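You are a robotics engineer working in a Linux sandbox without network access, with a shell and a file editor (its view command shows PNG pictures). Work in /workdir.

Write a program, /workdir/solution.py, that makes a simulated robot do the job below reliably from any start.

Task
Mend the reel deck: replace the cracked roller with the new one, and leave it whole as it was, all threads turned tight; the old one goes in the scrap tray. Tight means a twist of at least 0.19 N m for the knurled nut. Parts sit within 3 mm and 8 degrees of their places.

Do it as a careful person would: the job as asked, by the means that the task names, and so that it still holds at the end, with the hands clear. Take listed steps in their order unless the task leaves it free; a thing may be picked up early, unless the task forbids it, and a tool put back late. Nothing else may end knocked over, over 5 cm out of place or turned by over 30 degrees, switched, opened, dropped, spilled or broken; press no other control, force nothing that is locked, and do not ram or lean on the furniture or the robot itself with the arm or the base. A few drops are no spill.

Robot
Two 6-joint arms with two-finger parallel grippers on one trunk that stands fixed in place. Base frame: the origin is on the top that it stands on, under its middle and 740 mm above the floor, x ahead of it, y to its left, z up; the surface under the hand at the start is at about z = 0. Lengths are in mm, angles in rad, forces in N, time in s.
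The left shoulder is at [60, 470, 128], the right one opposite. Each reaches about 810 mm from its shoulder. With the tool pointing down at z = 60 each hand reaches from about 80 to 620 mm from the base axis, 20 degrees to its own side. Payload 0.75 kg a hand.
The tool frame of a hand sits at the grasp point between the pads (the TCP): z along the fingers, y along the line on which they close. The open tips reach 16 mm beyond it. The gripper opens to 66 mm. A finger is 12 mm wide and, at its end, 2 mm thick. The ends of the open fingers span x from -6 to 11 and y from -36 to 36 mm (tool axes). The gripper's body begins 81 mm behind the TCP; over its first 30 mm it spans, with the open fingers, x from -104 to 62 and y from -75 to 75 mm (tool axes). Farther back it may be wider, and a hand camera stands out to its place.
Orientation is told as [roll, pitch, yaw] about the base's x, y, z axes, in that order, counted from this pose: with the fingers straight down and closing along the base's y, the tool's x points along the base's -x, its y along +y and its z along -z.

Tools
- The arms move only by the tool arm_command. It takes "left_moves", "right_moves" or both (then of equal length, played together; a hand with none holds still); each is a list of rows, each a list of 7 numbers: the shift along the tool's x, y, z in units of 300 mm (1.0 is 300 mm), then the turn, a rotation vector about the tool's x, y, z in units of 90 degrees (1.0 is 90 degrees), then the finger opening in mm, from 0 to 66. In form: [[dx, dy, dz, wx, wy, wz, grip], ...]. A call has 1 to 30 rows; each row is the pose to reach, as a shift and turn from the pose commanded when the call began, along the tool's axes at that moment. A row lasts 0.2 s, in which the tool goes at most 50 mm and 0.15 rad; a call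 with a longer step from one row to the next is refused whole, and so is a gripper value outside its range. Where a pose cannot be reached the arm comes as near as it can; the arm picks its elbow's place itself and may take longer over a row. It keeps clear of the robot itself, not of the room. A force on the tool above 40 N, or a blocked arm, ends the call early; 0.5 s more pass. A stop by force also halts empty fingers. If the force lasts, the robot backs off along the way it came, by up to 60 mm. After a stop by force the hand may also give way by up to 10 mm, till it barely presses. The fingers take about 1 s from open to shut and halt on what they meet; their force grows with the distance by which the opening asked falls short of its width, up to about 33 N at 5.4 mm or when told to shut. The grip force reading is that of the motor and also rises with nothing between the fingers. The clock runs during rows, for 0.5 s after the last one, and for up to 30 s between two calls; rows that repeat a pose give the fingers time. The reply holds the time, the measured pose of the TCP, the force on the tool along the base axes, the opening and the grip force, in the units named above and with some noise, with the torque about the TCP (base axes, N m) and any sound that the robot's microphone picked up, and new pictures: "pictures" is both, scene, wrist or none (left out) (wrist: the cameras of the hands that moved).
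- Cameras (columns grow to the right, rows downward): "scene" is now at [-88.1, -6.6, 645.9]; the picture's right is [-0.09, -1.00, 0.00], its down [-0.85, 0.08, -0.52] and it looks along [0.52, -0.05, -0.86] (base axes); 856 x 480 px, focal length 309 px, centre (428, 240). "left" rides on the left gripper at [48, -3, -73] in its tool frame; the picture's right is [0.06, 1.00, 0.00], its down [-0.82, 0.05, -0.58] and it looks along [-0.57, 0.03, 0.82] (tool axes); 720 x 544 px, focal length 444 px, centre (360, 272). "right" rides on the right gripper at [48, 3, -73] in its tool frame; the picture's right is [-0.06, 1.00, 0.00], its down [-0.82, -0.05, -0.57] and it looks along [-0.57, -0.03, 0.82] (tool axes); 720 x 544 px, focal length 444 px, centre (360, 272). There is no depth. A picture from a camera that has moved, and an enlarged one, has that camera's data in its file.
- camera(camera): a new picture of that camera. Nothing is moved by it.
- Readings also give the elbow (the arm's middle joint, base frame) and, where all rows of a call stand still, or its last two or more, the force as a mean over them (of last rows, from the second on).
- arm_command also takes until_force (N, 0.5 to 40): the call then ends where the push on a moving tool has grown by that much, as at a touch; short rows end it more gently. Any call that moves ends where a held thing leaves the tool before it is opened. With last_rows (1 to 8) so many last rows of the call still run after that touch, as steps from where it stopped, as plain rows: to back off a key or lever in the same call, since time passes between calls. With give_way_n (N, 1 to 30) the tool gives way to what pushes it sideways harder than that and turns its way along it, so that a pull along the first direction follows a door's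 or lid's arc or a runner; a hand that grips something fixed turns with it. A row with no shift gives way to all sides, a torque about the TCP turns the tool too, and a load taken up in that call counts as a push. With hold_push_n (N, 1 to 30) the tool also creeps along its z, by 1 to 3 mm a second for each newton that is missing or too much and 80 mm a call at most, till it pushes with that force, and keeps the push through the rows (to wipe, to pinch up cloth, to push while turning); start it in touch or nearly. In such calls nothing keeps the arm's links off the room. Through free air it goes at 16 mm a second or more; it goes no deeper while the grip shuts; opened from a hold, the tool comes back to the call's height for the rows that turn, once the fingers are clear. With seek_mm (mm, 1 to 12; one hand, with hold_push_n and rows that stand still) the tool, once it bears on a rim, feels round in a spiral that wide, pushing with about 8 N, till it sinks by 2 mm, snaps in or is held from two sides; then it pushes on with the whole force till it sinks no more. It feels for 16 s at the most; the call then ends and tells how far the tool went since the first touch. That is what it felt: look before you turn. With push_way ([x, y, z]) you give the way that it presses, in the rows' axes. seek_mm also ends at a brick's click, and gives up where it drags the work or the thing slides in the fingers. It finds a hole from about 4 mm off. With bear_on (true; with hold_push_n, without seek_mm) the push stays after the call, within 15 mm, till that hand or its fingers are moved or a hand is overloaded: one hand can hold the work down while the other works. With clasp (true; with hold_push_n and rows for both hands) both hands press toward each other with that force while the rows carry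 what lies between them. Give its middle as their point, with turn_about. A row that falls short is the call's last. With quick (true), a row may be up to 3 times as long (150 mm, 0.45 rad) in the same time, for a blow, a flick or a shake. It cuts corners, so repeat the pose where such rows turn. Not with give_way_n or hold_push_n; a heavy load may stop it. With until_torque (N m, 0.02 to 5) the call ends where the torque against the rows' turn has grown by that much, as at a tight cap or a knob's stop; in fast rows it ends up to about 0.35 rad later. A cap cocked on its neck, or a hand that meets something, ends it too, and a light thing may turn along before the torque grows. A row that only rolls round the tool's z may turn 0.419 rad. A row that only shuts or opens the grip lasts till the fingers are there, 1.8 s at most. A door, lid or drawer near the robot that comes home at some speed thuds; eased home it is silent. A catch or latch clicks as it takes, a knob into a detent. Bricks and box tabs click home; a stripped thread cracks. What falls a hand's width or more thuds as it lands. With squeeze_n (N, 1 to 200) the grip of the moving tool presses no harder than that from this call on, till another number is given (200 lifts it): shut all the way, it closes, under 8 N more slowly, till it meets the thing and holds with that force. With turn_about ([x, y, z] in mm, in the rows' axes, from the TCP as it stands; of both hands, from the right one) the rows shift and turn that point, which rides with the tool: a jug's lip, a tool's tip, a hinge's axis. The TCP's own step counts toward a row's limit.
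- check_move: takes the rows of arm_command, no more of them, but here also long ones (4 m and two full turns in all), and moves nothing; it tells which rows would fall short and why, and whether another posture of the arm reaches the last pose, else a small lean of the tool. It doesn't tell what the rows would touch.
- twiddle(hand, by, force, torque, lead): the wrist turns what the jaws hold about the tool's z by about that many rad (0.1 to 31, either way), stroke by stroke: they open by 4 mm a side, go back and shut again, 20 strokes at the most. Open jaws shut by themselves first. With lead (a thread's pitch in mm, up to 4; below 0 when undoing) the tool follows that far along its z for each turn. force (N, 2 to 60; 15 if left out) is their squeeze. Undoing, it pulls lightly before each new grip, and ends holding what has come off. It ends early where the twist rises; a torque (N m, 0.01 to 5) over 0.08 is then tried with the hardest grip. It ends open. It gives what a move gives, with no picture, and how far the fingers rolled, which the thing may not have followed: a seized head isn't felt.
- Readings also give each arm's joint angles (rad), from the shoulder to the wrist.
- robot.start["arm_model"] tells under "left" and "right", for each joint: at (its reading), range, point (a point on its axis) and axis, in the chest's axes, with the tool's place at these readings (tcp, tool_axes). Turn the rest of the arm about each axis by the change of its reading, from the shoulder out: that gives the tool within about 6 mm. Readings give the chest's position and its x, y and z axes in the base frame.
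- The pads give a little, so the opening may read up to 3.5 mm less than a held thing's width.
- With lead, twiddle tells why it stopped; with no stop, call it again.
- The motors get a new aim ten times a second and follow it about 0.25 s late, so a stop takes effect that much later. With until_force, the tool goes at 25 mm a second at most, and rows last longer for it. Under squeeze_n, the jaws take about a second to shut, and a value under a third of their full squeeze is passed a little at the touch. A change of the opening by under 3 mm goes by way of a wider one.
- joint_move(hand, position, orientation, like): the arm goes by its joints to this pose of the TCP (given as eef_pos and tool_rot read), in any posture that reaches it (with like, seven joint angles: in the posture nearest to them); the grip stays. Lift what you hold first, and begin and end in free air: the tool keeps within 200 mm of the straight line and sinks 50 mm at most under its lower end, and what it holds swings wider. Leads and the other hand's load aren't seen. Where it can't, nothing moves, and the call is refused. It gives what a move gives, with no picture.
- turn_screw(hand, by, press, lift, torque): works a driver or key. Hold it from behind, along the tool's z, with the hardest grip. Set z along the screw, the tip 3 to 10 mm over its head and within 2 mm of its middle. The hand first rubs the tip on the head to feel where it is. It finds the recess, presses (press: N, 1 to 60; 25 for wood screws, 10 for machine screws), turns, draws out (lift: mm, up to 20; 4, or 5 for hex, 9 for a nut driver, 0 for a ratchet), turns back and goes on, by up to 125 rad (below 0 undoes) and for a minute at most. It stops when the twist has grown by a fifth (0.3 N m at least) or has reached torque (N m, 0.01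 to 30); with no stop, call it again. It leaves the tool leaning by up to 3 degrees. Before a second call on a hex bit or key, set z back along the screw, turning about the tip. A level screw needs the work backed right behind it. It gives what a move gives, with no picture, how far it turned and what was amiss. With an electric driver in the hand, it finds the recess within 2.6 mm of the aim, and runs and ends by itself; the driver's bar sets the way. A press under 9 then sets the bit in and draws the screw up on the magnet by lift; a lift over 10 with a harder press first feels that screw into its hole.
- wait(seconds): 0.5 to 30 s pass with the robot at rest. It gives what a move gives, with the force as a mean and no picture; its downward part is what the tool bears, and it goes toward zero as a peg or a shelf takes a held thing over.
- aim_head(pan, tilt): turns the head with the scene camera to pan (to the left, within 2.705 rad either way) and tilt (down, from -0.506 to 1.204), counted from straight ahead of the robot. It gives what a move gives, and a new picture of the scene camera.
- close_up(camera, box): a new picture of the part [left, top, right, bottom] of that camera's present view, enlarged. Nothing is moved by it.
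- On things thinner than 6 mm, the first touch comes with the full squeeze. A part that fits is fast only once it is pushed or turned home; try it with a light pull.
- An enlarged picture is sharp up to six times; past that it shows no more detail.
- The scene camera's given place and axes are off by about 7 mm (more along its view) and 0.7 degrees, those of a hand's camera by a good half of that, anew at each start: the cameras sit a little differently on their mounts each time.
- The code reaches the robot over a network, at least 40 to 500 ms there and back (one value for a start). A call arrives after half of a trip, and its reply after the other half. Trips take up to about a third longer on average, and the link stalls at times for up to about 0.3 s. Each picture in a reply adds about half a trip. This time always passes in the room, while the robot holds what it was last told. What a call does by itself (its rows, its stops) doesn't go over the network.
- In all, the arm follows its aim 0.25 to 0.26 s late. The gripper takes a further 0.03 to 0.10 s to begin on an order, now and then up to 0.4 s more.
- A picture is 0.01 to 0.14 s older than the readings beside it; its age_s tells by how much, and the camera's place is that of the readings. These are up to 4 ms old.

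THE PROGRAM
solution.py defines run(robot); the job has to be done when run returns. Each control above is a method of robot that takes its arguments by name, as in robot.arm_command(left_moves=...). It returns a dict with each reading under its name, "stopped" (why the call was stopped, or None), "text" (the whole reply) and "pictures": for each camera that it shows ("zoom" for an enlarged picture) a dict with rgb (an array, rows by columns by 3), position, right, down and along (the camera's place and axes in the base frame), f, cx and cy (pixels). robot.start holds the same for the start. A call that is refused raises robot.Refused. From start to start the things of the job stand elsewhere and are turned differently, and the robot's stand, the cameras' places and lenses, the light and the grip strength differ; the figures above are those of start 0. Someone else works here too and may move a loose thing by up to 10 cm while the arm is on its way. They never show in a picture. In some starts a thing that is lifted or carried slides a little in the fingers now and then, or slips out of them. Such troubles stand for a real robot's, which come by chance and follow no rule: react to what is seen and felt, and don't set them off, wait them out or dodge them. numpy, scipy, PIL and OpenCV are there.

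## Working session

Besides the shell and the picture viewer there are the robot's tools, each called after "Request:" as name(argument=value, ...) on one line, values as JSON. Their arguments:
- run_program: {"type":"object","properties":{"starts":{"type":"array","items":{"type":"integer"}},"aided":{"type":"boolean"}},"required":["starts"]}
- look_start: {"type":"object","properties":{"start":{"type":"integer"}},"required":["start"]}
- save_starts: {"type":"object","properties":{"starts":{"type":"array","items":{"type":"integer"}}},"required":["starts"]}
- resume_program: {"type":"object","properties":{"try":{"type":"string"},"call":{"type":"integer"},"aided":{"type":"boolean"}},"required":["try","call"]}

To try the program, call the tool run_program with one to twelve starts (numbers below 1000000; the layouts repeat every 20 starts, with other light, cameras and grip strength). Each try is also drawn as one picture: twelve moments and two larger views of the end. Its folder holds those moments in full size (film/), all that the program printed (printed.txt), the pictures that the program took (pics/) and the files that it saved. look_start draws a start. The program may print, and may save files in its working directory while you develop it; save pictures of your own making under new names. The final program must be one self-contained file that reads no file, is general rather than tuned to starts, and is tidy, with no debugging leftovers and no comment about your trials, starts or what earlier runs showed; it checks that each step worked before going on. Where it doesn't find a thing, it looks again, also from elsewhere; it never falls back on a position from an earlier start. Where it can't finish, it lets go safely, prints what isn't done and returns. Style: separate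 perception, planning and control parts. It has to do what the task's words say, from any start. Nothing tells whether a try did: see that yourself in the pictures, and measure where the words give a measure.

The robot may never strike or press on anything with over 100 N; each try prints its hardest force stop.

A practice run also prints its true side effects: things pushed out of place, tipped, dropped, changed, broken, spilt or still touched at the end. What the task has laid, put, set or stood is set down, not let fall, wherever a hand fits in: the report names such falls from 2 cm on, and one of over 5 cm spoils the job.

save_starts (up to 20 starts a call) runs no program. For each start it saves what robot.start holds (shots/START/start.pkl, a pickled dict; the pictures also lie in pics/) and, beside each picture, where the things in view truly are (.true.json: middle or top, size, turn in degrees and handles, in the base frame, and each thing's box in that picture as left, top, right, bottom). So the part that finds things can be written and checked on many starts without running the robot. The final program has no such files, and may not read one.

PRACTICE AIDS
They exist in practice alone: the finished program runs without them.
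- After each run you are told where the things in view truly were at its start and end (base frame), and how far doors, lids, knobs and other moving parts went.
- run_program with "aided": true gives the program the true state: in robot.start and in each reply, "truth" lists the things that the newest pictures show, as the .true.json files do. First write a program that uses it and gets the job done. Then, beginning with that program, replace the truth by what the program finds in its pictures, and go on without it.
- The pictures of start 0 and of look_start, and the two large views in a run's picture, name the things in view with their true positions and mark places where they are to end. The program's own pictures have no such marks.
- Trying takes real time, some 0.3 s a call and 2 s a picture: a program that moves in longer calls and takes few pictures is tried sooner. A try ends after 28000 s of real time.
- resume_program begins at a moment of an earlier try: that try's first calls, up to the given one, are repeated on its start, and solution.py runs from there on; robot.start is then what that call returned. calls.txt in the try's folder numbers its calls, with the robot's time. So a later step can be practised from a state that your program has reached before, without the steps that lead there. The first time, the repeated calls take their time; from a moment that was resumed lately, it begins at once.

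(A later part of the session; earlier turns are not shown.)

```bash
cd /workdir && cat src/e_hand.py src/f_job.py
```

```text
# ----------------------------------------------------------------- control

class Link:
    """The robot, with its newest readings."""

    def __init__(self, robot):
        self.robot = robot
        self.readings = robot.start

    def call(self, name, **arguments):
        try:
            reply = getattr(self.robot, name)(**arguments)
        except self.robot.Refused as refusal:
            raise Trouble(f"{name} was refused: {refusal}") from refusal
        if "left_eef_pos" in reply:
            self.readings = reply
        return reply


class Hand:
    """One arm. Takes true poses, and makes up for its reading error and its joints' friction."""

    SHOULDER_GIVE = 0.0076

    def __init__(self, link, side):
        self.link, self.side = link, side
        self.opening, self.load, self.doubt, self.wood = 66.0, None, 15.0, PALE_WOOD
        self.mount = inverse(self.told()) @ View(link.readings["pictures"][side]).told
        self.error_shift, self.error_turn = np.zeros(3), np.eye(3)
        self.rest_rising = np.array([-2.0, 10.0, 0.0, -3.0, -3.0, -4.0]) / 1000
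        self.rest_falling = np.array([2.0, 38.0, 8.0, 3.0, 3.0, 4.0]) / 1000
        self.lose_aim()

    def reading(self, name):
        return self.link.readings[f"{self.side}_{name}"]

    def told(self):
        return pose(self.reading("eef_pos"), Rotation.from_euler("xyz", self.reading("tool_rot")).as_matrix() @ TOOL_DOWN)

    def heading(self, tool):
        offset = tool[:3, 3] - shoulder(self.side)
        return turn("z", np.arctan2(offset[1], offset[0]))

    def error_at(self, tool):
        heading = self.heading(tool)
        return heading @ self.error_turn @ heading.T

    def true(self):
        told = self.told()
        return pose(told[:3, 3] + self.error_shift, self.error_at(told) @ told[:3, :3])

    def as_told(self, tool):
        return pose(tool[:3, 3] - self.error_shift, self.error_at(tool).T @ tool[:3, :3])

    def correct(self, tool):
        """Take this as the true pose that goes with the present readings."""
        told = self.told()
        heading = self.heading(told)
        self.error_shift = tool[:3, 3] - told[:3, 3]
        self.error_turn = heading.T @ tool[:3, :3] @ told[:3, :3].T @ heading

    def reaches(self, tool):
        return reachable(self.side, self.as_told(tool))

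    def presses(self):
        """Whether the hand pushes down harder than its joints' friction explains."""
        return self.reading("ft_force")[2] > 11.5

    def lose_aim(self):
        """The robot has changed the commanded pose itself: estimate it from the motors' torque."""
        told = self.told()
        lever = (told[:3, 3] - WRIST * told[:3, 2] - shoulder(self.side)) / 1000
        torque = np.cross(lever, self.reading("ft_force")) @ self.heading(told)[:, 1]
        lag = (self.rest_rising + self.rest_falling) / 2
        lag[1] += self.SHOULDER_GIVE * (torque - 0.5)
        self.aim, self.aim_known = joint_angles(self.side, told) - lag, False

    def renew_aim(self):
        """In free air, command the estimated aim outright, so that it is known again."""
        if not self.aim_known:
            aim = tool_pose(self.side, self.aim)
            self.link.call("joint_move", hand=self.side, position=aim[:3, 3].tolist(),
                           orientation=Rotation.from_matrix(aim[:3, :3] @ TOOL_DOWN).as_euler("xyz").tolist(),
                           like=list(self.reading("joint angles")))
            self.aim_known = True

    def send(self, aims, **options):
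        start = inverse(tool_pose(self.side, self.aim))
        steps = [start @ tool_pose(self.side, aim) for aim in aims]
        rows = [[*(s[:3, 3] / 300).tolist(), *(to_rotvec(s[:3, :3]) / (np.pi / 2)).tolist(), float(self.opening)]
                for s in steps]
        reply = self.link.call("arm_command", **{f"{self.side}_moves": rows}, **options)
        self.aim = aims[-1]
        if reply["stopped"] or "out of reach" in reply["text"] or "hold_push_n" in options:
            self.lose_aim()
        self.check_load()
        return reply

    def check_load(self):
        if self.load and self.reading("gripper_width") < 10:
            part, self.load = self.load, None
            part.place, part.lost = self.true() @ part.hold, True
            raise Trouble(f"the {part.name} slipped out of the fingers")

    def path(self, goal, step):
        """Joint angles along a straight line. The last joint takes the way that stays within its range."""
        ends = [joint_angles(self.side, p) for p in (self.told(), goal)]
        bare = [tool_pose(self.side, q * (1, 1, 1, 1, 1, 0)) for q in ends]
        distance, angle = gap(*bare)
        count = int(np.ceil(max(distance / step, (angle + abs(ends[1][5] - ends[0][5])) / 0.11, 1)))
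        path = []
        for share in np.linspace(0, 1, count + 1):
            q = joint_angles(self.side, between(*bare, share))
            path.append(np.r_[q[:5], ends[0][5] + share * (ends[1][5] - ends[0][5])])
        return path

    def move(self, target, step=22.0, free=True, **options):
        """Go straight to a true pose. Only a move through free air teaches about friction."""
        q, *path = self.path(self.as_told(target), step)
        aim, way, aims = self.aim, np.zeros(6), []
        for wanted in path:
            moves = np.abs(wanted - q) > 0.0012
            way = np.where(moves, np.sign(wanted - q), way)
            q = np.where(moves, wanted, q)
            aim = np.where(moves, q - np.where(way > 0, self.rest_rising, self.rest_falling), aim)
            aims.append(aim)
        known = self.aim_known
        for first in range(0, len(aims), 26):
            rows = aims[first:first + 26]
            reply = self.send(rows + rows[-1:], **options)
            if reply["stopped"]:
                return reply
        if free and known and self.aim_known and not self.presses():
            lag = joint_angles(self.side, self.told()) - self.aim
            self.rest_rising += 0.5 * (way > 0) * np.clip(lag - self.rest_rising, -0.012, 0.012)
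            self.rest_falling += 0.5 * (way < 0) * np.clip(lag - self.rest_falling, -0.012, 0.012)
        return reply

    def glide(self, target, step=22.0):
        self.renew_aim()
        if self.move(target, step)["stopped"]:
            raise Trouble(f"the {self.side} hand met something on its way")

    def settle(self, target, across=0.8, height=1.5):
        """Move through free air, and correct until the readings agree. The joints stick, so the bar sinks."""
        for leeway in (1, 1, 1.1, 1.25, 1.5, 1.8, 2.2, 3, 5):
            self.glide(target)
            miss = np.abs(self.true() - target)[:3, 3] / leeway
            if np.hypot(*miss[:2]) < across and miss[2] < height and gap(self.true(), target)[1] < 0.015 * leeway:
                return
        raise Trouble(f"the {self.side} hand does not get to its place")

    def travel(self, target):
        """Go up, across and down to a pose in free air."""
        here = self.true()
        if np.linalg.norm((target - here)[:2, 3]) > 30 or gap(here, target)[1] > 0.5:
            if here[2, 3] < TRAVEL_HEIGHT - 10:
                self.glide(at_height(here, TRAVEL_HEIGHT))
            if target[2, 3] < TRAVEL_HEIGHT - 10:
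                self.glide(at_height(target, TRAVEL_HEIGHT))
            self.doubt = max(self.doubt, 3.0)
        self.settle(target, 3, 3)

    def pull(self):
        """Rise in small steps. Tell whether the load comes along, or holds the hand back."""
        start = self.true()
        for height in (8, 12, 16, 20):
            self.move(raised(start, height), step=3, free=False)
            if self.true()[2, 3] > start[2, 3] + 6.5:
                return True
            if self.reading("ft_force")[2] < -18:
                break
        return False

    def sink(self, depth):
        """Go down in small steps until the load rests on something, then ease off."""
        start = self.true()
        for down in np.arange(2.0, depth, 2.0):
            self.move(raised(start, -down), free=False)
            if self.presses():
                break
        self.move(raised(self.true(), 1.5), free=False)

    def grip(self, opening, **options):
        self.opening = opening
        return self.send([self.aim], **options)

    def roll(self, angle, step=0.4, **options):
        """Turn the last joint alone; positive is clockwise seen from above."""
        count = max(1, int(np.ceil(abs(angle) / step)))
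        change = np.array([0, 0, 0, 0, 0, SIDE[self.side] * angle / count])
        return self.send([self.aim + change * k for k in (*range(1, count + 1), count)], **options)

    def wrist(self):
        """The last joint's angle, counted as in roll."""
        return SIDE[self.side] * self.reading("joint angles")[-1]

    def wrist_for(self, place):
        """The last joint's angle when pointing down with this level pose's yaw."""
        return SIDE[self.side] * joint_angles(self.side, self.as_told(place @ pose(axes=TOOL_DOWN)))[5]

    def twist(self, angle):
        """Roll a little, and tell the torque against it."""
        self.roll(angle)
        return self.reading("moment")[2]

    def picture(self):
        return self.link.call("camera", camera=self.side)["pictures"][self.side]

    def view(self):
        view = View(self.picture(), self.true() @ self.mount, self.wood)
        hide_fingers(view, self.true(), self.reading("gripper_width"))
        return view


class Part:
    """A loose part: where it was last seen and, while it is held, its exact or rough pose in the fingers."""

    def __init__(self, name, shape):
        self.name, self.shape = name, shape
        self.place, self.lost = pose(), True
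        self.hold, self.exact = None, False

    def middle(self):
        return apply(self.place, (0, 0, self.shape.size[2] / 2))

    def is_held_well(self):
        return self.exact and tilt_of(pose(axes=TOOL_DOWN) @ self.hold) < 0.25

    def blocks(self):
        if self.shape is COVER:
            return [(self.place, COVER_PLATE), (self.place, COVER_RIDGE)]
        return [(pose(self.middle() - (0, 0, self.shape.size[2] / 2)), self.shape.size)]


class Workplace:
    """The two hands, and what they and the scene camera have seen of the things."""

    def __init__(self, robot):
        self.link = Link(robot)
        self.hands = {side: Hand(self.link, side) for side in SIDE}
        self.nuts = {side: Part(f"{side} nut", NUT) for side in SIDE}
        self.cover = Part("cover", COVER)
        self.old, self.new = Part("cracked roller", OLD_ROLLER), Part("new roller", NEW_ROLLER)
        self.parts = [*self.nuts.values(), self.cover, self.old, self.new]
        self.deck, self.tray, self.deck_moved = None, None, False
        self.scene, self.scene_error, self.cover_range = None, pose(), 1.0

    def holder(self, part):
        return next((hand for hand in self.hands.values() if hand.load is part), None)

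    def on_deck(self, point, yaw=0.0):
        return self.deck @ upright(point, yaw)

    def sits_at(self, part, point, across=2.0, height=2.0):
        if part.lost or self.holder(part):
            return False
        miss = apply(inverse(self.deck), part.place[:3, 3]) - point
        return np.hypot(*miss[:2]) < across and abs(miss[2]) < height and tilt_of(part.place) < 0.12

    def others(self, part):
        return [p for p in self.parts if p is not part and not p.lost and not self.holder(p)]

    def supports(self, part):
        """The blocks that a part may lie on."""
        if part is self.cover:
            return [(self.deck, (*DECK_SIZE[:2], COVER_SEAT[2]))]
        blocks = [(self.deck, DECK_SIZE)]
        if self.cover in self.others(part):
            blocks.append((self.cover.place, COVER_PLATE))
        if not self.sits_at(self.cover, COVER_SEAT):
            blocks += [(self.on_deck(stud * (1, 1, 0)), (30, 30, stud[2])) for stud in STUDS.values()]
        return blocks

    def blocks(self, but):
        """What a hand must keep clear of when it goes for a part."""
        frames = (self.deck, DECK_BLOCKS + LEAFLET_BLOCKS), (self.tray, TRAY_BLOCKS)
        standing = [(frame @ pose((*at, 0)), size) for frame, blocks in frames for at, size in blocks]
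        return ROBOT_BLOCKS + standing + [block for part in self.others(but) for block in part.blocks()]

    def rest(self, hand, x=280.0):
        target = pointing_down((x, -350 * SIDE[hand.side], 230), viewing_yaw(hand.side))
        if gap(hand.true(), target)[0] > 40:
            hand.travel(target)

    def use(self, side):
        """A hand to work with; the other makes room."""
        self.rest(self.hands[other(side)])
        return self.hands[side]

    def nearer_side(self, place):
        return "left" if place[1, 3] > 0 else "right"

    def calibrate(self, hand):
        told = hand.mount
        for picture in (self.link.robot.start["pictures"][hand.side], None, None):
            if picture is None:
                hand.travel(raised(hand.true(), 30))
            fit = find_mount(picture or hand.picture(), told, hand.reading("gripper_width"))
            if fit.good(40, 0.6):
                hand.mount = fit.place
                return
        raise Trouble(f"the {hand.side} camera does not show its fingers")

    def aim_head(self):
        eye = View(self.link.robot.start["pictures"]["scene"]).told[:3, 3]
        reply = self.link.call("aim_head", pan=0.0, tilt=float(np.arctan2(eye[2], 260 - eye[0])))
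        self.scene = View(reply["pictures"]["scene"])

    def overview(self, points=((40, -520, 0), (40, 520, 0), (560, 0, 0))):
        """An enlarged picture from the scene camera that holds these points."""
        pixels = self.scene.project(apply(inverse(self.scene_error), points))
        box = np.r_[pixels.min(0) - 20, pixels.max(0) + 20].clip(0, self.scene.light.shape[::-1] * 2)
        view = View(self.link.call("close_up", camera="scene", box=box.astype(int).tolist())["pictures"]["zoom"])
        view.camera, view.wood = self.scene_error @ view.told, self.scene.wood
        return view

    def overviews(self):
        """Pictures of the whole bench, with the hands out of the way in different places."""
        for x in (280.0, 430.0, 130.0):
            for hand in self.hands.values():
                self.rest(hand, x)
            yield self.overview()

    def find_deck(self, view):
        """Find the deck and set the scene camera by it. The parts that sit on the deck go along."""
        closed = self.deck is None or self.sits_at(self.cover, COVER_SEAT)
        guesses = rough_decks(view) if closed else []
        if self.deck is not None:
            guesses += [shifted(self.deck, (*shift, 0)) for shift in grid((60, 60), (60, 60))]
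        for guess in guesses:
            fit = fit_deck(view, closed, guess, 10.0, guess[:3, 3])
            if fit.good(150, 0.6):
                deck = upright(view.on_plane(view.project(fit.place[:3, 3]), 0.0), yaw_of(fit.place))
                self.scene_error = deck @ inverse(fit.place) @ self.scene_error
                view.camera = self.scene_error @ view.told
                view.wood = self.scene.wood = wood_colour(view, deck)
                for part in self.parts:
                    if self.deck is not None and over(self.deck, DECK_SIZE, part.place[:3, 3]):
                        part.place = deck @ inverse(self.deck) @ part.place
                self.deck = deck
                return True
        return False

    def find_tray(self, view):
        trays = patches(view, is_red, TRAY_SIZE, 0.0)
        if trays:
            self.tray = trays[0]
        return bool(trays)

    def survey(self):
        if not any(self.find_deck(view) and self.find_tray(view) for view in self.overviews()):
            raise Trouble("the deck and the scrap tray were not found")
        for hand in self.hands.values():
            hand.doubt = max(hand.doubt, 4.0)

    def take_bearings(self, hand, view):
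        """Correct a hand's pose by the deck, unless too little of the deck is in the picture."""
        for doubt in (hand.doubt, 15.0):
            fit = fit_deck(view, self.sits_at(self.cover, COVER_SEAT), self.deck, doubt, hand.true()[:3, 3])
            if fit.good(*((36, 0.6) if doubt > 5 else (22, 0.5))):
                hand.correct(self.deck @ inverse(fit.place) @ hand.true())
                hand.doubt, view.camera = 0.8, hand.true() @ hand.mount
                return
            if doubt < 5 and fit.shown < 60:
                return
        raise DeckMoved(f"the {hand.side} camera does not show the deck where it was")

    def watch_cover(self, guess):
        """The pose of the cover over the deck, from the scene camera. The cover hides the deck from the hand's own."""
        view = self.overview(apply(self.deck, grid((1, 1), (1, 1), (0, 1)) * (100, 115, 0) + (0, 0, PLATE)))
        deck = fit_deck(view, False, self.deck, 4.0, self.deck[:3, 3])
        if not deck.good(100, 0.4):
            raise DeckMoved("the scene camera does not show the deck where it was")
        view = view.within(deck.place)
        fit = fit_cover(view, inverse(self.deck) @ guess)
        if not fit.good(35, 0.4):
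            raise Trouble("the scene camera does not show the cover")
        ray = fit.place[:3, 3] - view.camera[:3, 3]
        return self.deck @ shifted(fit.place, (self.cover_range - 1) * ray)

    def gauge_cover(self):
        """The cover on its seat tells how far off its range comes out in this light."""
        eye = (self.scene_error @ self.scene.told)[2, 3]
        self.cover_range *= (eye - COVER_SEAT[2]) / (eye - self.watch_cover(self.on_deck(COVER_SEAT))[2, 3])

    def look(self, hand):
        """A picture from a hand. It tells how the load sits and, over the deck, where the hand truly is."""
        view, part = hand.view(), hand.load
        if part and part.exact:
            fit = fit_held(view.within(hand.true()), part.shape, part.hold)
            if not fit.good(20, 0.45):
                raise Trouble(f"the {part.name} is not seen well in the fingers")
            part.hold = fit.place
        if part:
            view.hide(*part.shape.solids(hand.true() @ part.hold, 1.5))
        if over(self.deck, DECK_SIZE, hand.true()[:3, 3]):
            if part is not self.cover:
                self.take_bearings(hand, view)
            elif part.exact:
                hand.correct(self.watch_cover(hand.true() @ part.hold) @ inverse(part.hold))
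        if part:
            part.place = hand.true() @ part.hold
        return view

    def find_bearings(self, hand):
        """Learn a hand's reading error and its camera's colours from a wide view of the deck."""
        if hand.doubt > 5:
            hand.travel(self.on_deck(STUDS[hand.side] + (-25, 0, 95), viewing_yaw(hand.side)) @ pose(axes=TOOL_DOWN))
            hand.wood = wood_colour(self.look(hand), self.deck)

    def is_taken(self, part, point):
        """Whether another round part is known to lie at this point."""
        return part.shape.is_round and any(
            p.shape.is_round and np.linalg.norm((p.middle() - point)[:2]) < 20 for p in self.others(part))

    def is_possible(self, part, place):
        """Whether a part in this pose rests on something, and neither floats nor lies within another thing."""
        hull, supports = np.vstack(part.shape.solids(place)), self.supports(part)
        middle, foot = hull.mean(0), hull[:, 2].min()
        highest = max([0.0] + [top_of(block) for block in supports if over(*block, middle, 12)])
        return level_under(middle, supports) - 14 < foot < highest + 24 and not self.is_taken(part, middle)

    def behind_cover(self, view, part, place):
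        """The view without what the cover hides of a part that lies lower than its top."""
        if self.cover in self.others(part) and apply(place, (0, 0, part.shape.size[2] / 2))[2] < self.cover.place[2, 3] + 8:
            hidden = view.silhouette(*COVER.solids(self.cover.place, 1.0)) & colour_mask(view, is_teal, place[:3, 3])
            view.hidden = view.hidden | cv2.dilate(hidden, np.ones((7, 7)))
        return view

    def sight(self, hand, part, span, fallen=False):
        """Look for a part near its believed place; tell whether it is there."""
        view = self.behind_cover(self.look(hand), part, part.place)
        fit = (fit_anyhow if fallen else fit_resting)(view, part.shape, part.place, span)
        part.lost = not (is_shown(view, part.shape, fit) and self.is_possible(part, fit.place))
        if not part.lost:
            part.place = fit.place
        return not part.lost

    def hover(self, hand, part):
        """Look at a part from above; tell whether it is there."""
        self.find_bearings(hand)
        spot = upright(part.middle() - (0, 0, part.shape.size[2] / 2), yaw_of(part.place))
        for ways, height in itertools.product((grasps, rough_grasps), (55, 80, 35)):
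            choices = ranked(hand, ways(part.shape, raised(spot, height)), hand.opening, self.blocks(part), 8, 0)
            if choices:
                hand.travel(choices[0][0] @ inverse(choices[0][1]))
                return self.sight(hand, part, 20, fallen=True)
        return False

    def close_views(self, around):
        for shift in ((0, 0), (-60, 130), (-60, -130), (-150, 0)):
            above = pointing_down(np.r_[around[:2, 3] + shift, 220.0])
            hand = self.use(self.nearer_side(above))
            above = above @ upright((0, 0, 0), -viewing_yaw(hand.side))
            if hand.reaches(above) and above[0, 3] > 140:
                hand.travel(above)
                yield hand.view()

    def candidates(self, part, view):
        """Where the picture shows something like the part, the best match first."""
        guesses = [g for g in rough_places(view, part.shape, self.supports(part)) if not self.is_taken(part, g[:3, 3])]
        fits = []
        for guess in sorted(guesses, key=lambda g: gap(g, part.place)[0])[:8]:
            if abs(wrapped(yaw_of(guess) - yaw_of(part.place))) > np.pi / 2:
                guess = guess @ upright((0, 0, 0), np.pi)
            close = self.behind_cover(self.overview(np.vstack(part.shape.solids(guess))), part, guess)
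            fits.append((fit_anyhow(close, part.shape, guess, 12).quality, guess))
        return [guess for _, guess in sorted(fits, key=lambda f: -f[0])]

    def search(self, part):
        """Look for a part anew, and check it from close by. Tell whether it was found."""
        last = part.place
        for view in itertools.chain(self.overviews(), self.close_views(last)):
            for guess in self.candidates(part, view)[:2]:
                part.place = guess
                if self.hover(self.use(self.nearer_side(guess)), part):
                    return True
            part.place = last
        return False

    def find(self, part):
        if part.lost and not self.search(part):
            raise Trouble(f"the {part.name} was not found")
```

```bash
cd /workdir && cat src/g_mend.py; cat dev/mk.sh
```

```text
class Mender(Workplace):
    """The steps of the job. Each may be begun again after a trouble."""

    STROKE = 2.6
    TWIST = 0.245

    def __init__(self, robot):
        super().__init__(robot)
        self.undone = dict.fromkeys(SIDE, 0.0)
        self.first_heights = {}

    def tool_for(self, part, place):
        return place @ inverse(part.hold)

    def grasps_for(self, hand, part, ways):
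        return ranked(hand, ways(part.shape, part.place), part.shape.opening, self.blocks(part))

    def open_for(self, hand, part):
        if hand.opening != part.shape.opening:
            hand.grip(part.shape.opening)

    def pick(self, hand, part):
        """Take a part and lift it a little. Tell whether it came."""
        self.open_for(hand, part)
        if not self.hover(hand, part):
            raise Trouble(f"the {part.name} is not where it was seen")
        choices = self.grasps_for(hand, part, grasps)
        part.exact = bool(choices)
        choices = choices or self.grasps_for(hand, part, rough_grasps)
        if not choices:
            raise Trouble(f"the {hand.side} hand cannot get at the {part.name}")
        part.place, part.hold = choices[0]
        for _ in range(3):
            tool = self.tool_for(part, part.place)
            hand.travel(backed(tool, 26 + 10 * lean_of(tool)))
            if not self.sight(hand, part, 8 + 10 * lean_of(tool)):
                raise Trouble(f"the {part.name} is not where it was seen")
            if gap(self.tool_for(part, part.place), tool)[0] < 5:
                break
        hand.settle(self.tool_for(part, part.place), 1.0, 1.5)
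        hand.grip(0, squeeze_n=200)
        if abs(hand.reading("gripper_width") - part.shape.waist) > (4 if part.exact else 15):
            part.lost = True
            raise Trouble(f"the fingers missed the {part.name}")
        hand.load, start = part, hand.true()
        if not hand.pull():
            hand.move(start, step=3, free=False)
            self.let_go(hand)
            return False
        height = safe_height(start, part.shape, part.hold, self.blocks(part))
        hand.move(at_height(start, min(height, start[2, 3] + 40)), step=4, free=False)
        self.look(hand)
        return True

    def let_go(self, hand):
        part, hand.load = hand.load, None
        self.open_for(hand, part)
        hand.renew_aim()
        hand.glide(backed(hand.true(), 40), step=8)

    def take(self, hand, part):
        """Get a part into a hand, upright in its fingers, wherever and however it lies."""
        for _ in range(14):
            holder = self.holder(part)
            if holder is hand and part.is_held_well():
                return
            if holder:
                self.put_aside(holder, part, hand)
                continue
            self.find(part)
            hands = hand, self.hands[other(hand.side)]
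            picker = next((h for ways in (grasps, rough_grasps) for h in hands if self.grasps_for(h, part, ways)), None)
            if picker is None:
                part.lost = True
                raise Trouble(f"neither hand can get at the {part.name}")
            if not self.pick(self.use(picker.side), part):
                raise Trouble(f"the {part.name} does not come away")
        raise Trouble(f"the {part.name} could not be brought into the {hand.side} hand")

    def carry(self, hand, part, place):
        """Bring a held part to a pose in free air, gently and low unless the hand leans."""
        start, goal = hand.true(), self.tool_for(part, place)
        if max(lean_of(start), lean_of(goal)) < 0.3 and np.linalg.norm((goal - start)[:2, 3]) > 20:
            for corner in low_way(start, goal, part.shape, part.hold, self.blocks(part)):
                if gap(corner, hand.true())[0] > 3:
                    hand.glide(corner, step=14)
            hand.doubt = max(hand.doubt, 3.0)
        hand.travel(goal)

    def set_down(self, hand, part, place):
        """Set a held part down. Where its height is in doubt, this is done by touch."""
        plumb = part.exact and lean_of(self.tool_for(part, place)) < 0.3
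        self.carry(hand, part, raised(place, 16 if plumb else 28))
        self.look(hand)
        if plumb:
            hand.settle(self.tool_for(part, raised(place, 8)), 2, 1.5)
            hand.move(self.tool_for(part, raised(place, -2.5)), step=3, free=False)
        else:
            hand.sink(54)
        part.place = place if plumb else hand.true() @ part.hold
        self.let_go(hand)
        self.sight(hand, part, 10, fallen=True)

    def free_place(self, hand, part, taker):
        """A free place for a held part, as upright as can be and so that the next hand can take it well."""
        shape, blocks = part.shape, self.blocks(part)
        near = (150, 0) if taker is not hand else (130, -SIDE[hand.side] * (240 if shape is NUT else 120))
        spots = [(spot, 20) for spot in free_spots(*bare_bench(self.overview()), shape, near, self.deck[:3, :3])
                 if spot[0, 3] > 70 and taker.reaches(pointing_down(spot[:3, 3] + (0, 0, 100)))]
        if part is self.nuts[hand.side] and part.is_held_well() and over(self.deck, DECK_SIZE, part.middle()):
            spots.insert(0, (self.on_deck(NUT_STANDS[hand.side]), 3))
        for resting, (spot, margin) in itertools.product(rests(shape, part.hold), spots):
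            choices = [(turned @ resting, part.hold) for turned in spun(shape, spot)]
            for place, _ in ranked(hand, choices, shape.opening, blocks, margin):
                if tilt_of(place) < 0.6 or ranked(taker, grasps(shape, place), shape.opening, blocks, margin):
                    return place
        return None

    def put_aside(self, hand, part, taker):
        """Set a held part on a free place. Where the arm hides them all, it first moves over the deck."""
        place = self.free_place(hand, part, taker)
        if place is None:
            hand.travel(at_height(pose(apply(self.deck, STUDS[hand.side]), hand.true()[:3, :3]), TRAVEL_HEIGHT))
            place = self.free_place(hand, part, taker)
        if place is None:
            raise Trouble(f"there is no free place for the {part.name}")
        self.set_down(hand, part, place)

    def insert(self, hand, part, seat, entry):
        """Lower a held part over its pins, which it meets `entry` mm above its seat."""
        self.find_bearings(hand)
        self.carry(hand, part, raised(seat, entry + 20))
        self.look(hand)
        for attempt in range(4):
            over_pins = raised(seat, entry + 4)
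            hand.settle(self.tool_for(part, raised(over_pins, 8)), 1.0, 2.0)
            for _ in range(3):
                self.look(hand)
                if np.linalg.norm((part.place - over_pins)[:2, 3]) < 0.6 and part.place[2, 3] < over_pins[2, 3] + 2:
                    break
                hand.settle(self.tool_for(part, over_pins), 0.4, 1.2)
            hand.move(self.tool_for(part, raised(seat, entry - 6.5)), step=2, free=False)
            self.look(hand)
            if part.place[2, 3] < seat[2, 3] + max(entry - 3, 2.8 + 0.4 * attempt) and tilt_of(part.place) < 0.06:
                hand.move(self.tool_for(part, raised(seat, -3)), step=2, free=False)
                part.place = seat
                self.let_go(hand)
                return self.sight(hand, part, 6)
        raise Trouble(f"the {part.name} does not go over its pins")

    def on_stud(self, side):
        return self.sits_at(self.nuts[side], STUDS[side] + (0, 0, THREAD / 2), 2.5, THREAD)

    def over_nut(self, hand, wrist, above=0.0):
        """Set the wrist, and centre the open fingers on the stud at the nut's height."""
        hand.renew_aim()
        hand.roll(wrist - hand.wrist())
        yaw = yaw_of(inverse(self.deck) @ hand.true())
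        hand.settle(self.on_deck(STUDS[hand.side] + (0, 0, self.undone[hand.side] + above), yaw) @ inverse(hold_for(NUT)))

    def nut_height(self, hand):
        """See how much higher the nut between the open fingers stands than it did at first."""
        nut = self.nuts[hand.side]
        self.over_nut(hand, hand.wrist_for(self.on_deck(STUDS[hand.side], viewing_yaw(hand.side))), 8.0)
        if not self.sight(hand, nut, 6) or not self.on_stud(hand.side):
            raise Trouble(f"the {nut.name} is not on its stud")
        return nut.place[2, 3] - self.first_heights.setdefault(hand.side, nut.place[2, 3])

    def stroke(self, hand, way, **options):
        """Turn the nut by one swing of the wrist, down (1) or up (-1). Tell whether it went freely."""
        nut = self.nuts[hand.side]
        self.over_nut(hand, -way * self.STROKE, -1.0)
        hand.grip(0, squeeze_n=22)
        if abs(hand.reading("gripper_width") - NUT.waist) > 4:
            raise Trouble(f"the fingers missed the {nut.name}")
        start = hand.wrist()
        stopped = hand.roll(way * self.STROKE - start, **options)["stopped"]
        self.undone[hand.side] = np.clip(self.undone[hand.side] - (hand.wrist() - start) * PITCH / (2 * np.pi), 0, THREAD)
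        nut.place = self.on_deck(STUDS[hand.side] + (0, 0, self.undone[hand.side]))
        self.open_for(hand, nut)
        return not stopped

    def approach_nut(self, hand):
        self.open_for(hand, self.nuts[hand.side])
        self.find_bearings(hand)
        hand.travel(self.on_deck(STUDS[hand.side] + (0, 0, 35), viewing_yaw(hand.side)) @ inverse(hold_for(NUT)))
        self.look(hand)
        return self.nut_height(hand)

    def remove_nut(self, side):
        """Get a nut off its stud and off the cover. One that falls lower is seen to once the cover is away."""
        nut = self.nuts[side]
        for _ in range(9):
            if nut.lost and not self.search(nut):
                return
            hand = self.use(side)
            if self.holder(nut):
                self.put_aside(self.holder(nut), nut, hand)
            elif self.on_stud(side):
                self.undone[side] = np.clip(self.approach_nut(hand), 0, THREAD - PITCH)
                while self.undone[side] < THREAD:
                    self.stroke(hand, -1)
                self.nut_height(hand)
                self.pick(hand, nut)
            elif nut.middle()[2] > STUDS[side][2]:
                self.take(hand, nut)
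            else:
                return
        raise Trouble(f"the {nut.name} does not come off")

    def clear_away(self, hand, part):
        """See that a part stands on the bench, or a nut on the deck's plate behind its stud."""
        for _ in range(3):
            self.find(part)
            stands = not self.holder(part) and part.place[2, 3] < 15 and tilt_of(part.place) < 0.15
            if stands or (part.shape is NUT and self.sits_at(part, NUT_STANDS[hand.side], 8, 4)):
                return
            self.take(hand, part)
            self.put_aside(hand, part, hand)
        raise Trouble(f"the {part.name} does not stay where it is put")

    def gather_nuts(self):
        for side, nut in self.nuts.items():
            self.clear_away(self.hands[side], nut)

    def remove_cover(self):
        self.clear_away(self.hands[self.nearer_side(self.deck)], self.cover)

    def tray_has_moved(self):
        tray = self.tray
        if not self.find_tray(self.overview()) and not any(map(self.find_tray, self.overviews())):
            raise Trouble("the scrap tray was not found")
        return gap(tray, self.tray)[0] > 15

    def scrap_roller(self):
        for _ in range(4):
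            self.find(self.old)
            if self.is_scrapped():
                return
            hand = self.hands[self.nearer_side(self.tray)]
            self.take(hand, self.old)
            for _ in range(3):
                self.carry(hand, self.old, upright(self.tray[:3, 3] + (0, 0, 45), viewing_yaw(hand.side)))
                if not self.tray_has_moved():
                    break
            self.set_down(hand, self.old, upright(self.tray[:3, 3] + (0, 0, TRAY_FLOOR), viewing_yaw(hand.side)))
            if self.tray_has_moved():
                self.old.lost = True
        raise Trouble("the cracked roller does not stay in the tray")

    def is_scrapped(self):
        place = self.old.place[:3, 3]
        return not self.holder(self.old) and over(self.tray, TRAY_SIZE, place, -15) and place[2] < 25

    def fit_part(self, side, part, seat, entry):
        for _ in range(3):
            hand = self.hands[side]
            self.take(hand, part)
            yaw = viewing_yaw(side) if part.shape.is_round else 0.0
            self.insert(self.use(side), part, self.on_deck(seat, yaw), entry - seat[2])
            if self.sits_at(part, seat, height=3.0):
                return
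        raise Trouble(f"the {part.name} does not sit in its place")

    def fit_roller(self):
        self.fit_part("right", self.new, PIN, PIN_TOP)

    def fit_cover(self):
        self.fit_part(self.nearer_side(self.deck), self.cover, COVER_SEAT, STUD_TOP - 10)

    def fit_nut(self, side):
        hand, nut = self.use(side), self.nuts[side]
        if not self.on_stud(side):
            self.fit_part(side, nut, STUDS[side] + (0, 0, THREAD), STUD_TOP)
        self.undone[side] = np.clip(self.approach_nut(hand), 0, THREAD)
        for _ in range(6):
            free = all(self.stroke(hand, 1, until_torque=0.1) for _ in range(3 if self.undone[side] > 4 else 6))
            height = self.nut_height(hand)
            self.undone[side] = np.clip(height, 0, THREAD)
            if not free and height < THREAD / 2:
                return self.tighten(hand)
        raise Trouble(f"the {nut.name} does not run down")

    def tighten(self, hand):
        """Turn on with the hardest grip, until the nut resists the twist from the start of a fresh grip."""
        nut, free = self.nuts[hand.side], []
        for attempt in range(6):
            self.over_nut(hand, 0.0, -1.0)
            free += [hand.twist(0.06) for _ in range(4)][1:]
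            hand.grip(0, squeeze_n=200)
            twists = [hand.twist(0.06) for _ in range(5)]
            while len(twists) < 12 and np.mean(twists[-4:]) - np.mean(free) < self.TWIST:
                twists.append(hand.twist(0.06))
            self.open_for(hand, nut)
            if attempt and np.mean(twists[1:5]) - np.mean(free) > self.TWIST - 0.01 * attempt:
                return hand.glide(raised(hand.true(), 40), step=8)
        raise Trouble(f"the {nut.name} does not get tight")

    def withdraw(self):
        """After a trouble: lift both hands clear, with empty fingers open. A load may have shifted."""
        for hand in self.hands.values():
            if hand.load:
                hand.load.exact = False
            elif hand.opening < 30:
                hand.grip(44)
            if hand.true()[2, 3] < TRAVEL_HEIGHT - 10:
                hand.renew_aim()
                hand.move(at_height(hand.true(), TRAVEL_HEIGHT), step=8, free=False)

    def persist(self, step, *arguments, tries=8):
        for left in reversed(range(tries)):
            try:
                if self.deck_moved:
                    self.survey()
                    self.deck_moved = False
                return step(*arguments)
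            except Trouble as trouble:
                if not left:
                    raise
                print(f"{trouble}; trying again")
                self.deck_moved = self.deck_moved or isinstance(trouble, DeckMoved)
                with contextlib.suppress(Trouble):
                    self.withdraw()

    def begin(self):
        for hand in self.hands.values():
            self.calibrate(hand)
        self.aim_head()
        self.survey()
        for part, seat in ((self.cover, COVER_SEAT), (self.old, PIN), *[(self.nuts[s], STUDS[s]) for s in SIDE]):
            part.place, part.lost = self.on_deck(seat), False
        self.gauge_cover()
        for guess in self.candidates(self.new, self.overview())[:1]:
            self.new.place, self.new.lost = guess, False

    def finish(self):
        if not any(map(self.find_deck, self.overviews())):
            raise Trouble("the closed deck is not seen")

    def give_up(self):
        """Set down what is held, on a free place or else right where it is, and lift the hands clear."""
        for hand in self.hands.values():
            with contextlib.suppress(Trouble):
                self.withdraw()
                if hand.load:
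                    self.put_aside(hand, hand.load, hand)
            with contextlib.suppress(Trouble):
                if hand.load:
                    hand.sink(hand.true()[2, 3])
                    self.let_go(hand)
                self.rest(hand)

    def steps(self):
        return [("find the things", self.begin),
                ("take off the left nut", self.remove_nut, "left"),
                ("take off the right nut", self.remove_nut, "right"),
                ("take off the cover", self.remove_cover),
                ("stand the nuts up", self.gather_nuts),
                ("put the cracked roller in the scrap tray", self.scrap_roller),
                ("fit the new roller", self.fit_roller),
                ("fit the cover", self.fit_cover),
                ("fit and tighten the right nut", self.fit_nut, "right"),
                ("fit and tighten the left nut", self.fit_nut, "left"),
                ("bring the hands clear", self.finish)]


def run(robot):
    mender = Mender(robot)
    steps = mender.steps()
    for done, (name, *step) in enumerate(steps):
        try:
            mender.persist(*step)
        except Trouble as trouble:
            mender.give_up()
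            print(f"Stopped: {trouble}. Not done: {', '.join(name for name, *_ in steps[done:])}.")
            return
        print(f"Done: {name}.")
#!/bin/bash
# mk.sh -> traced build;  mk.sh final -> clean build;  mk.sh eN eM -> traced + dev/eN.py ...
cd /workdir
if [ "$1" = final ]; then cat src/[a-z]_*.py > solution.py
else cat src/[a-z]_*.py dev/trace.py $(for e in "$@"; do echo dev/$e.py; done) > solution.py; fi
python3 -c "import solution"; wc -l solution.py
```

```bash
cd /workdir && cat dev/sub.py && cat dev/trace.py && cat dev/resm.py && cat dev/e20.py dev/e21.py
```

```text
def sub(f,a,b,n=1):
    s=open(f).read(); assert s.count(a)>=1,(f,a); assert n==0 or s.count(a)==n,(f,a,s.count(a)); open(f,'w').write(s.replace(a,b))
A,B,C,D,E_,F,G=['/workdir/src/'+x+'.py' for x in('a_geom','b_vision','c_things','d_plan','e_hand','f_job','g_mend')]
T='/workdir/dev/trace.py'

# ---- development tracing
import pickle, functools, traceback, time
np.set_printoptions(linewidth=220,suppress=True,precision=2)
LOG=[]; VIEWS=[]; ST={'truth':[],'pics':0,'depth':0,'clock':0}
KNOWN=('clock','left_','right_','chest','head pan','left joints','right joints')
import builtins
def P(*a):
    with open('trace.txt','a') as f: builtins.print(f"[{len(LOG)+ST.get('base',0)} t{ST['clock']:.0f}]"+' '*ST['depth'],*[' '.join(str(x).split()) for x in a],file=f)
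def print(*a,**k):
    P('##',*a)
    if not str(a[0]).startswith('Done'): builtins.print(len(LOG),*a,**k)
_call=Link.call
def _logged(self,name,**kw):
    r=_call(self,name,**kw)
    LOG.append((len(LOG)+1,name,kw,{k:v for k,v in r.items() if k!='pictures'}))
    if r.get('pictures'): ST['pics']+=1
    if 'truth' in r: ST['truth']=r['truth']
    if 'clock' in r: ST['clock']=r['clock']
    for l in r['text'].split('\n'):
        if l and l!='taken' and not l.startswith(KNOWN) and 'f, cx and cy' not in l: P('>>',name,l[:200])
    return r
Link.call=_logged
NAMES={'left nut':'knurled nut','right nut':'knurled nut','cover':'head cover'}
def tr(w,part):
    if not ST['truth']: return ''
    dk=[t for t in ST['truth'] if t['name']=='portable reel deck']
    if dk: ST['deck']=np.array([*dk[0]['centre'][:2],0])
    c=apply(inverse(w.deck),apply(part.place,(0,0,part.shape.size[2]/2)))
    T=[t for t in ST['truth'] if t['name']==NAMES.get(part.name,part.name)]
    if not T or 'deck' not in ST: return 'T none'
    t=min(T,key=lambda t:np.linalg.norm(t['centre']-ST['deck']-c))
    return f"| T {t['centre']} err {(c-(t['centre']-ST['deck'])).round(1)} yaw {t['yaw']} tilt {t['tilt']}"
def desc(w,part):
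    return f"{part.name} at {apply(inverse(w.deck),part.place[:3,3])} tilt {np.degrees(tilt_of(part.place)):.1f} {tr(w,part)}"
def wrapm(cls,name,before=None,after=None):
    f=getattr(cls,name)
    @functools.wraps(f)
    def g(self,*a,**k):
        if before: P(name,before(self,*a,**k))
        ST['depth']+=1
        try: r=f(self,*a,**k)
        finally: ST['depth']-=1
        if after:
            m=after(r,self,*a,**k)
            if m: P(name,'->',m)
        return r
    setattr(cls,name,g)
def wrapf(name):
    f=globals()[name]
    def g(view,*a,**k):
        t=time.process_time(); r=f(view,*a,**k); ST[name]=f"{r.found}/{r.shown}"+(f" ({time.process_time()-t:.1f}s)" if time.process_time()-t>1.5 else '')
        VIEWS.append(dict(call=len(LOG),pic=ST['pics'],fn=name,camera=view.camera.copy(),hidden=np.packbits(view.hidden),wood=view.wood,args=[x if isinstance(x,(np.ndarray,float,int)) else ([n for n in ('NUT','COVER','NEW_ROLLER','OLD_ROLLER') if globals()[n] is x] or [None])[0] for x in a],place=r.place,found=r.found,shown=r.shown))
        return r
    globals()[name]=g
for n in ('fit_deck','fit_held','fit_resting','fit_anyhow','fit_cover'): wrapf(n)
_look=Workplace.look
def look(self,hand):
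    old=hand.true(); ST['fit_deck']=ST['fit_held']=None
    try: return _look(self,hand)
    finally:
        m=f"pic{ST['pics']} tcp {apply(inverse(self.deck),hand.true()[:3,3])} Fz {hand.reading('ft_force')[2]}"
        if ST['fit_deck']: m+=f" deck {ST['fit_deck']} d{hand.true()[:3,3]-old[:3,3]} {np.degrees(gap(old,hand.true())[1]):.2f}deg"
        if hand.load: p=hand.load; m+=f" held {ST['fit_held']} {p.hold[:3,3]} {np.degrees(p.hold[:2,2]).round(1)} w{hand.reading('gripper_width')} {desc(self,p)}"
        P('look',m)
Workplace.look=look
nm=lambda s,*a,**k:' '.join(getattr(x,'name',getattr(x,'side',x if isinstance(x,str) else '')) for x in a)
for n in ('carry','pick','take','put_aside','insert','search','let_go','tighten'): wrapm(Mender,n,nm)
wrapm(Workplace,'sight',None,lambda r,s,h,p,*a,**k:f"{r} {ST.get('fit_resting')} {ST.pop('fit_anyhow','')} {desc(s,p)}")
wrapm(Workplace,'find_deck',None,lambda r,s,v:f"{r} {ST.get('fit_deck')} {s.deck is not None and (s.deck[:3,3],np.degrees(yaw_of(s.deck)))}")
wrapm(Workplace,'find_tray',None,lambda r,s,v:f"{r} {s.tray is not None and s.tray[:3,3]}")
wrapm(Workplace,'candidates',None,lambda r,s,p,v:str([g[:3,3].round() for g in r]))
wrapm(Mender,'set_down',lambda s,h,p,place:f"{p.name} {place[:3,3]} yaw {yaw_of(place):.2f}")
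def nutyaw(s,h): return [(t['centre'],t['yaw']) for t in ST['truth'] if t['name']=='knurled nut' and 'deck' in ST and np.linalg.norm(t['centre']-ST['deck']-STUDS[h.side])<30]
wrapm(Mender,'stroke',None,lambda r,s,h,way,**k:f"{r} wrist {h.wrist():.2f} Mz {LOG[-2][3][h.side+'_moment'][2]} w {LOG[-2][3][h.side+'_gripper_width']} tcp {apply(inverse(s.deck),h.true()[:3,3])-STUDS[h.side]} {nutyaw(s,h)}")
wrapm(Hand,'twist',None,lambda r,h,a:f"{r} w {h.reading('gripper_width')} wrist {np.degrees(h.wrist()):.1f} {[t['yaw'] for t in ST['truth'] if t['name']=='knurled nut']}")
def _wc(r,s,g):
    c=Part('cover',COVER); c.place=r; d=inverse(s.deck)@r
    return f"deck {ST['fit_deck']} cover {ST['fit_cover']} range {s.cover_range:.4f} d {(r-g)[:3,3]} rot {np.degrees(to_rotvec(d[:3,:3]))} {desc(s,c)}"
wrapm(Workplace,'watch_cover',None,_wc)
wrapm(Hand,'sink',lambda h,d:f'z {h.true()[2,3]:.1f} lean {lean_of(h.true()):.2f}',lambda r,h,d:f"z {h.true()[2,3]:.1f} {[(l[3][h.side+'_eef_pos'][2],l[3][h.side+'_ft_force'][2]) for l in LOG[-8:]]}")
wrapm(Hand,'pull',None,lambda r,h:f"{r} Fz {h.reading('ft_force')[2]}")
_run=run
def run(robot):
    ST['truth']=robot.start.get('truth',[])
    try: _run(robot)
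    except Exception: traceback.print_exc(file=__import__('sys').stdout)
    finally:
        pickle.dump(LOG,open('log.pkl','wb')); pickle.dump(VIEWS,open('views.pkl','wb'))
_persist=Mender.persist
def snapshot(m):
    return dict(call=len(LOG)+ST.get('base',0),readings={k:v for k,v in m.link.readings.items() if k!='pictures'},deck=m.deck,tray=m.tray,scene_error=m.scene_error,wood=m.scene.wood,cover_range=m.cover_range,undone=m.undone,first=m.first_heights,
      parts=[(p.place,p.hold,p.lost) for p in m.parts],exact=[p.exact for p in m.parts],
      hands={s:{k:(v if k!='load' else (m.parts.index(v) if v else None)) for k,v in h.__dict__.items() if k!='link'} for s,h in m.hands.items()})
SNAPS=[]
def snap(self,why):
    SNAPS.append(copy.deepcopy(snapshot(self))); pickle.dump(SNAPS,open('snaps.pkl','wb')); P('snapshot',len(SNAPS),why,'call',len(LOG)+ST.get('base',0))
def persist(self,step,*a,**k):
    _persist(self,step,*a,**k); snap(self,step.__name__)
Mender.persist=persist
_withdraw=Mender.withdraw
def withdraw(self): _withdraw(self); snap(self,'trouble')
Mender.withdraw=withdraw
# resm.py RUN:START:SNAP:STEP:LAST ... -> dev/eR.py (several resume states in one build, told apart by the hands' readings)
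import sys,pickle,base64
A=[]
for a in sys.argv[1:]:
    run,start,k,step,last=map(int,a.split(':')); d=f'/workdir/runs/{run:03d}_start{start}'
    S=pickle.load(open(d+'/snaps.pkl','rb'))[k-1]; S['steps']=(step,last+1); A.append(S)
    print(f'{run:03d}_start{start}','call',S['call'])
open('/workdir/dev/eR.py','w').write(f'''
import base64
_A=pickle.loads(base64.b64decode({base64.b64encode(pickle.dumps(A))!r}))
_init=Mender.__init__
def _restore(m,robot):
    global _S
    _S=min(_A,key=lambda S:sum(np.linalg.norm(np.subtract(S['readings'][k],robot.start[k])) for k in('left_eef_pos','right_eef_pos','clock') if k in robot.start))
    ST['base']=_S['call']
    Hand.__init__=lambda h,link,side:None
    _init(m,robot); m.link.readings=_S['readings']
    m.deck,m.tray,m.scene_error,m.cover_range,m.undone,m.first_heights=[_S[k] for k in('deck','tray','scene_error','cover_range','undone','first')]
    for p,(a,b,c) in zip(m.parts,_S['parts']): p.place,p.hold,p.lost=a,b,c
    for p,e in zip(m.parts,_S.get('exact',[True]*5)): p.exact=e
    for s,h in m.hands.items():
        h.__dict__.update(_S['hands'][s]); h.link=m.link; h.load=None if h.load is None else m.parts[h.load]
    m.scene=View(m.link.call('camera',camera='scene')['pictures']['scene'])
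    m.scene.wood=_S.get('wood',PALE_WOOD)
    for h in m.hands.values(): h.__dict__.setdefault('wood',PALE_WOOD)
    if 'fix' in globals(): fix(m)
Mender.__init__=_restore
_steps=Mender.steps
Mender.steps=lambda m:_steps(m)[slice(*_S['steps'])]
''')

# ---- practice only: let a carried part fall, to try the recovery
DROPS=globals().get('DROPS',[['cover'],['cracked roller'],['new roller'],['cover','new roller'],['cracked roller','right nut'],['left nut','cover']])
INJ={'on':None}
_carry=Mender.carry
def carry(self,hand,part,place):
    if 'rng' not in INJ:
        INJ['rng']=rng=np.random.default_rng(int(abs(sum(self.link.robot.start['left_eef_pos']))*10)+globals().get('SEED',0))
        INJ['plan']={n:int(rng.integers(0,2 if 'roller' not in n else 1)) for n in DROPS[rng.integers(len(DROPS))]}; P('## plan',INJ['plan'])
    k=INJ['plan'].get(part.name)
    if k is not None:
        INJ['plan'][part.name]=k-1
        if k==0:
            goal=self.tool_for(part,place); way=[hand.true()]+low_way(hand.true(),goal,part.shape,part.hold,self.blocks(part))
            d=np.cumsum([0]+[gap(a,b)[0] for a,b in zip(way,way[1:])]); s=INJ['rng'].uniform(0.03,0.97)*d[-1]
            for a,b,d0,d1 in zip(way,way[1:],d,d[1:]):
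                if d1>d0+1: hand.glide(between(a,b,min(1,(s-d0)/(d1-d0))),step=14)
                if d1>=s: break
            print('INJECT',part.name,apply(inverse(self.deck),hand.true()[:3,3]).round())
            hand.grip(part.shape.waist+6); hand.grip(0)
    return _carry(self,hand,part,place)
Mender.carry=carry

# ---- practice only: shift what is believed, as if someone had moved the thing
_steps21=Mender.steps
def steps21(m):
    rng=np.random.default_rng(int(abs(sum(m.link.robot.start['right_eef_pos']))*10)+globals().get('SEED',0))
    kind=rng.choice(globals().get('KINDS',['cover','cover','tray','deck','deck']))
    at={'cover':7,'tray':5,'deck':int(rng.integers(2,10))}[kind]
    a=rng.uniform(0,7); d=np.array([np.cos(a),np.sin(a),0])*rng.uniform(15,100); yaw=rng.uniform(-.3,.3)
    steps=_steps21(m); name,step,*args=steps[at]; done=[]
    def mv(p,c,y): return pose(c+d,turn('z',y))@pose(-c)@p
    def shifted_step(*x):
        if not done:
            done.append(1); print('SHIFT',kind,name,d.round(),round(yaw,2))
            if kind=='cover': m.cover.place=mv(m.cover.place,m.cover.place[:3,3],yaw)
            if kind=='tray': m.tray=mv(m.tray,m.tray[:3,3],yaw)
            if kind=='deck':
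                c=m.deck[:3,3].copy()
                for p in m.parts:
                    if over(m.deck,DECK_SIZE,p.place[:3,3]): p.place=mv(p.place,c,yaw/4)
                m.deck=mv(m.deck,c,yaw/4)
        return step(*x)
    steps[at]=(name,shifted_step,*args)
    return steps
Mender.steps=steps21
```

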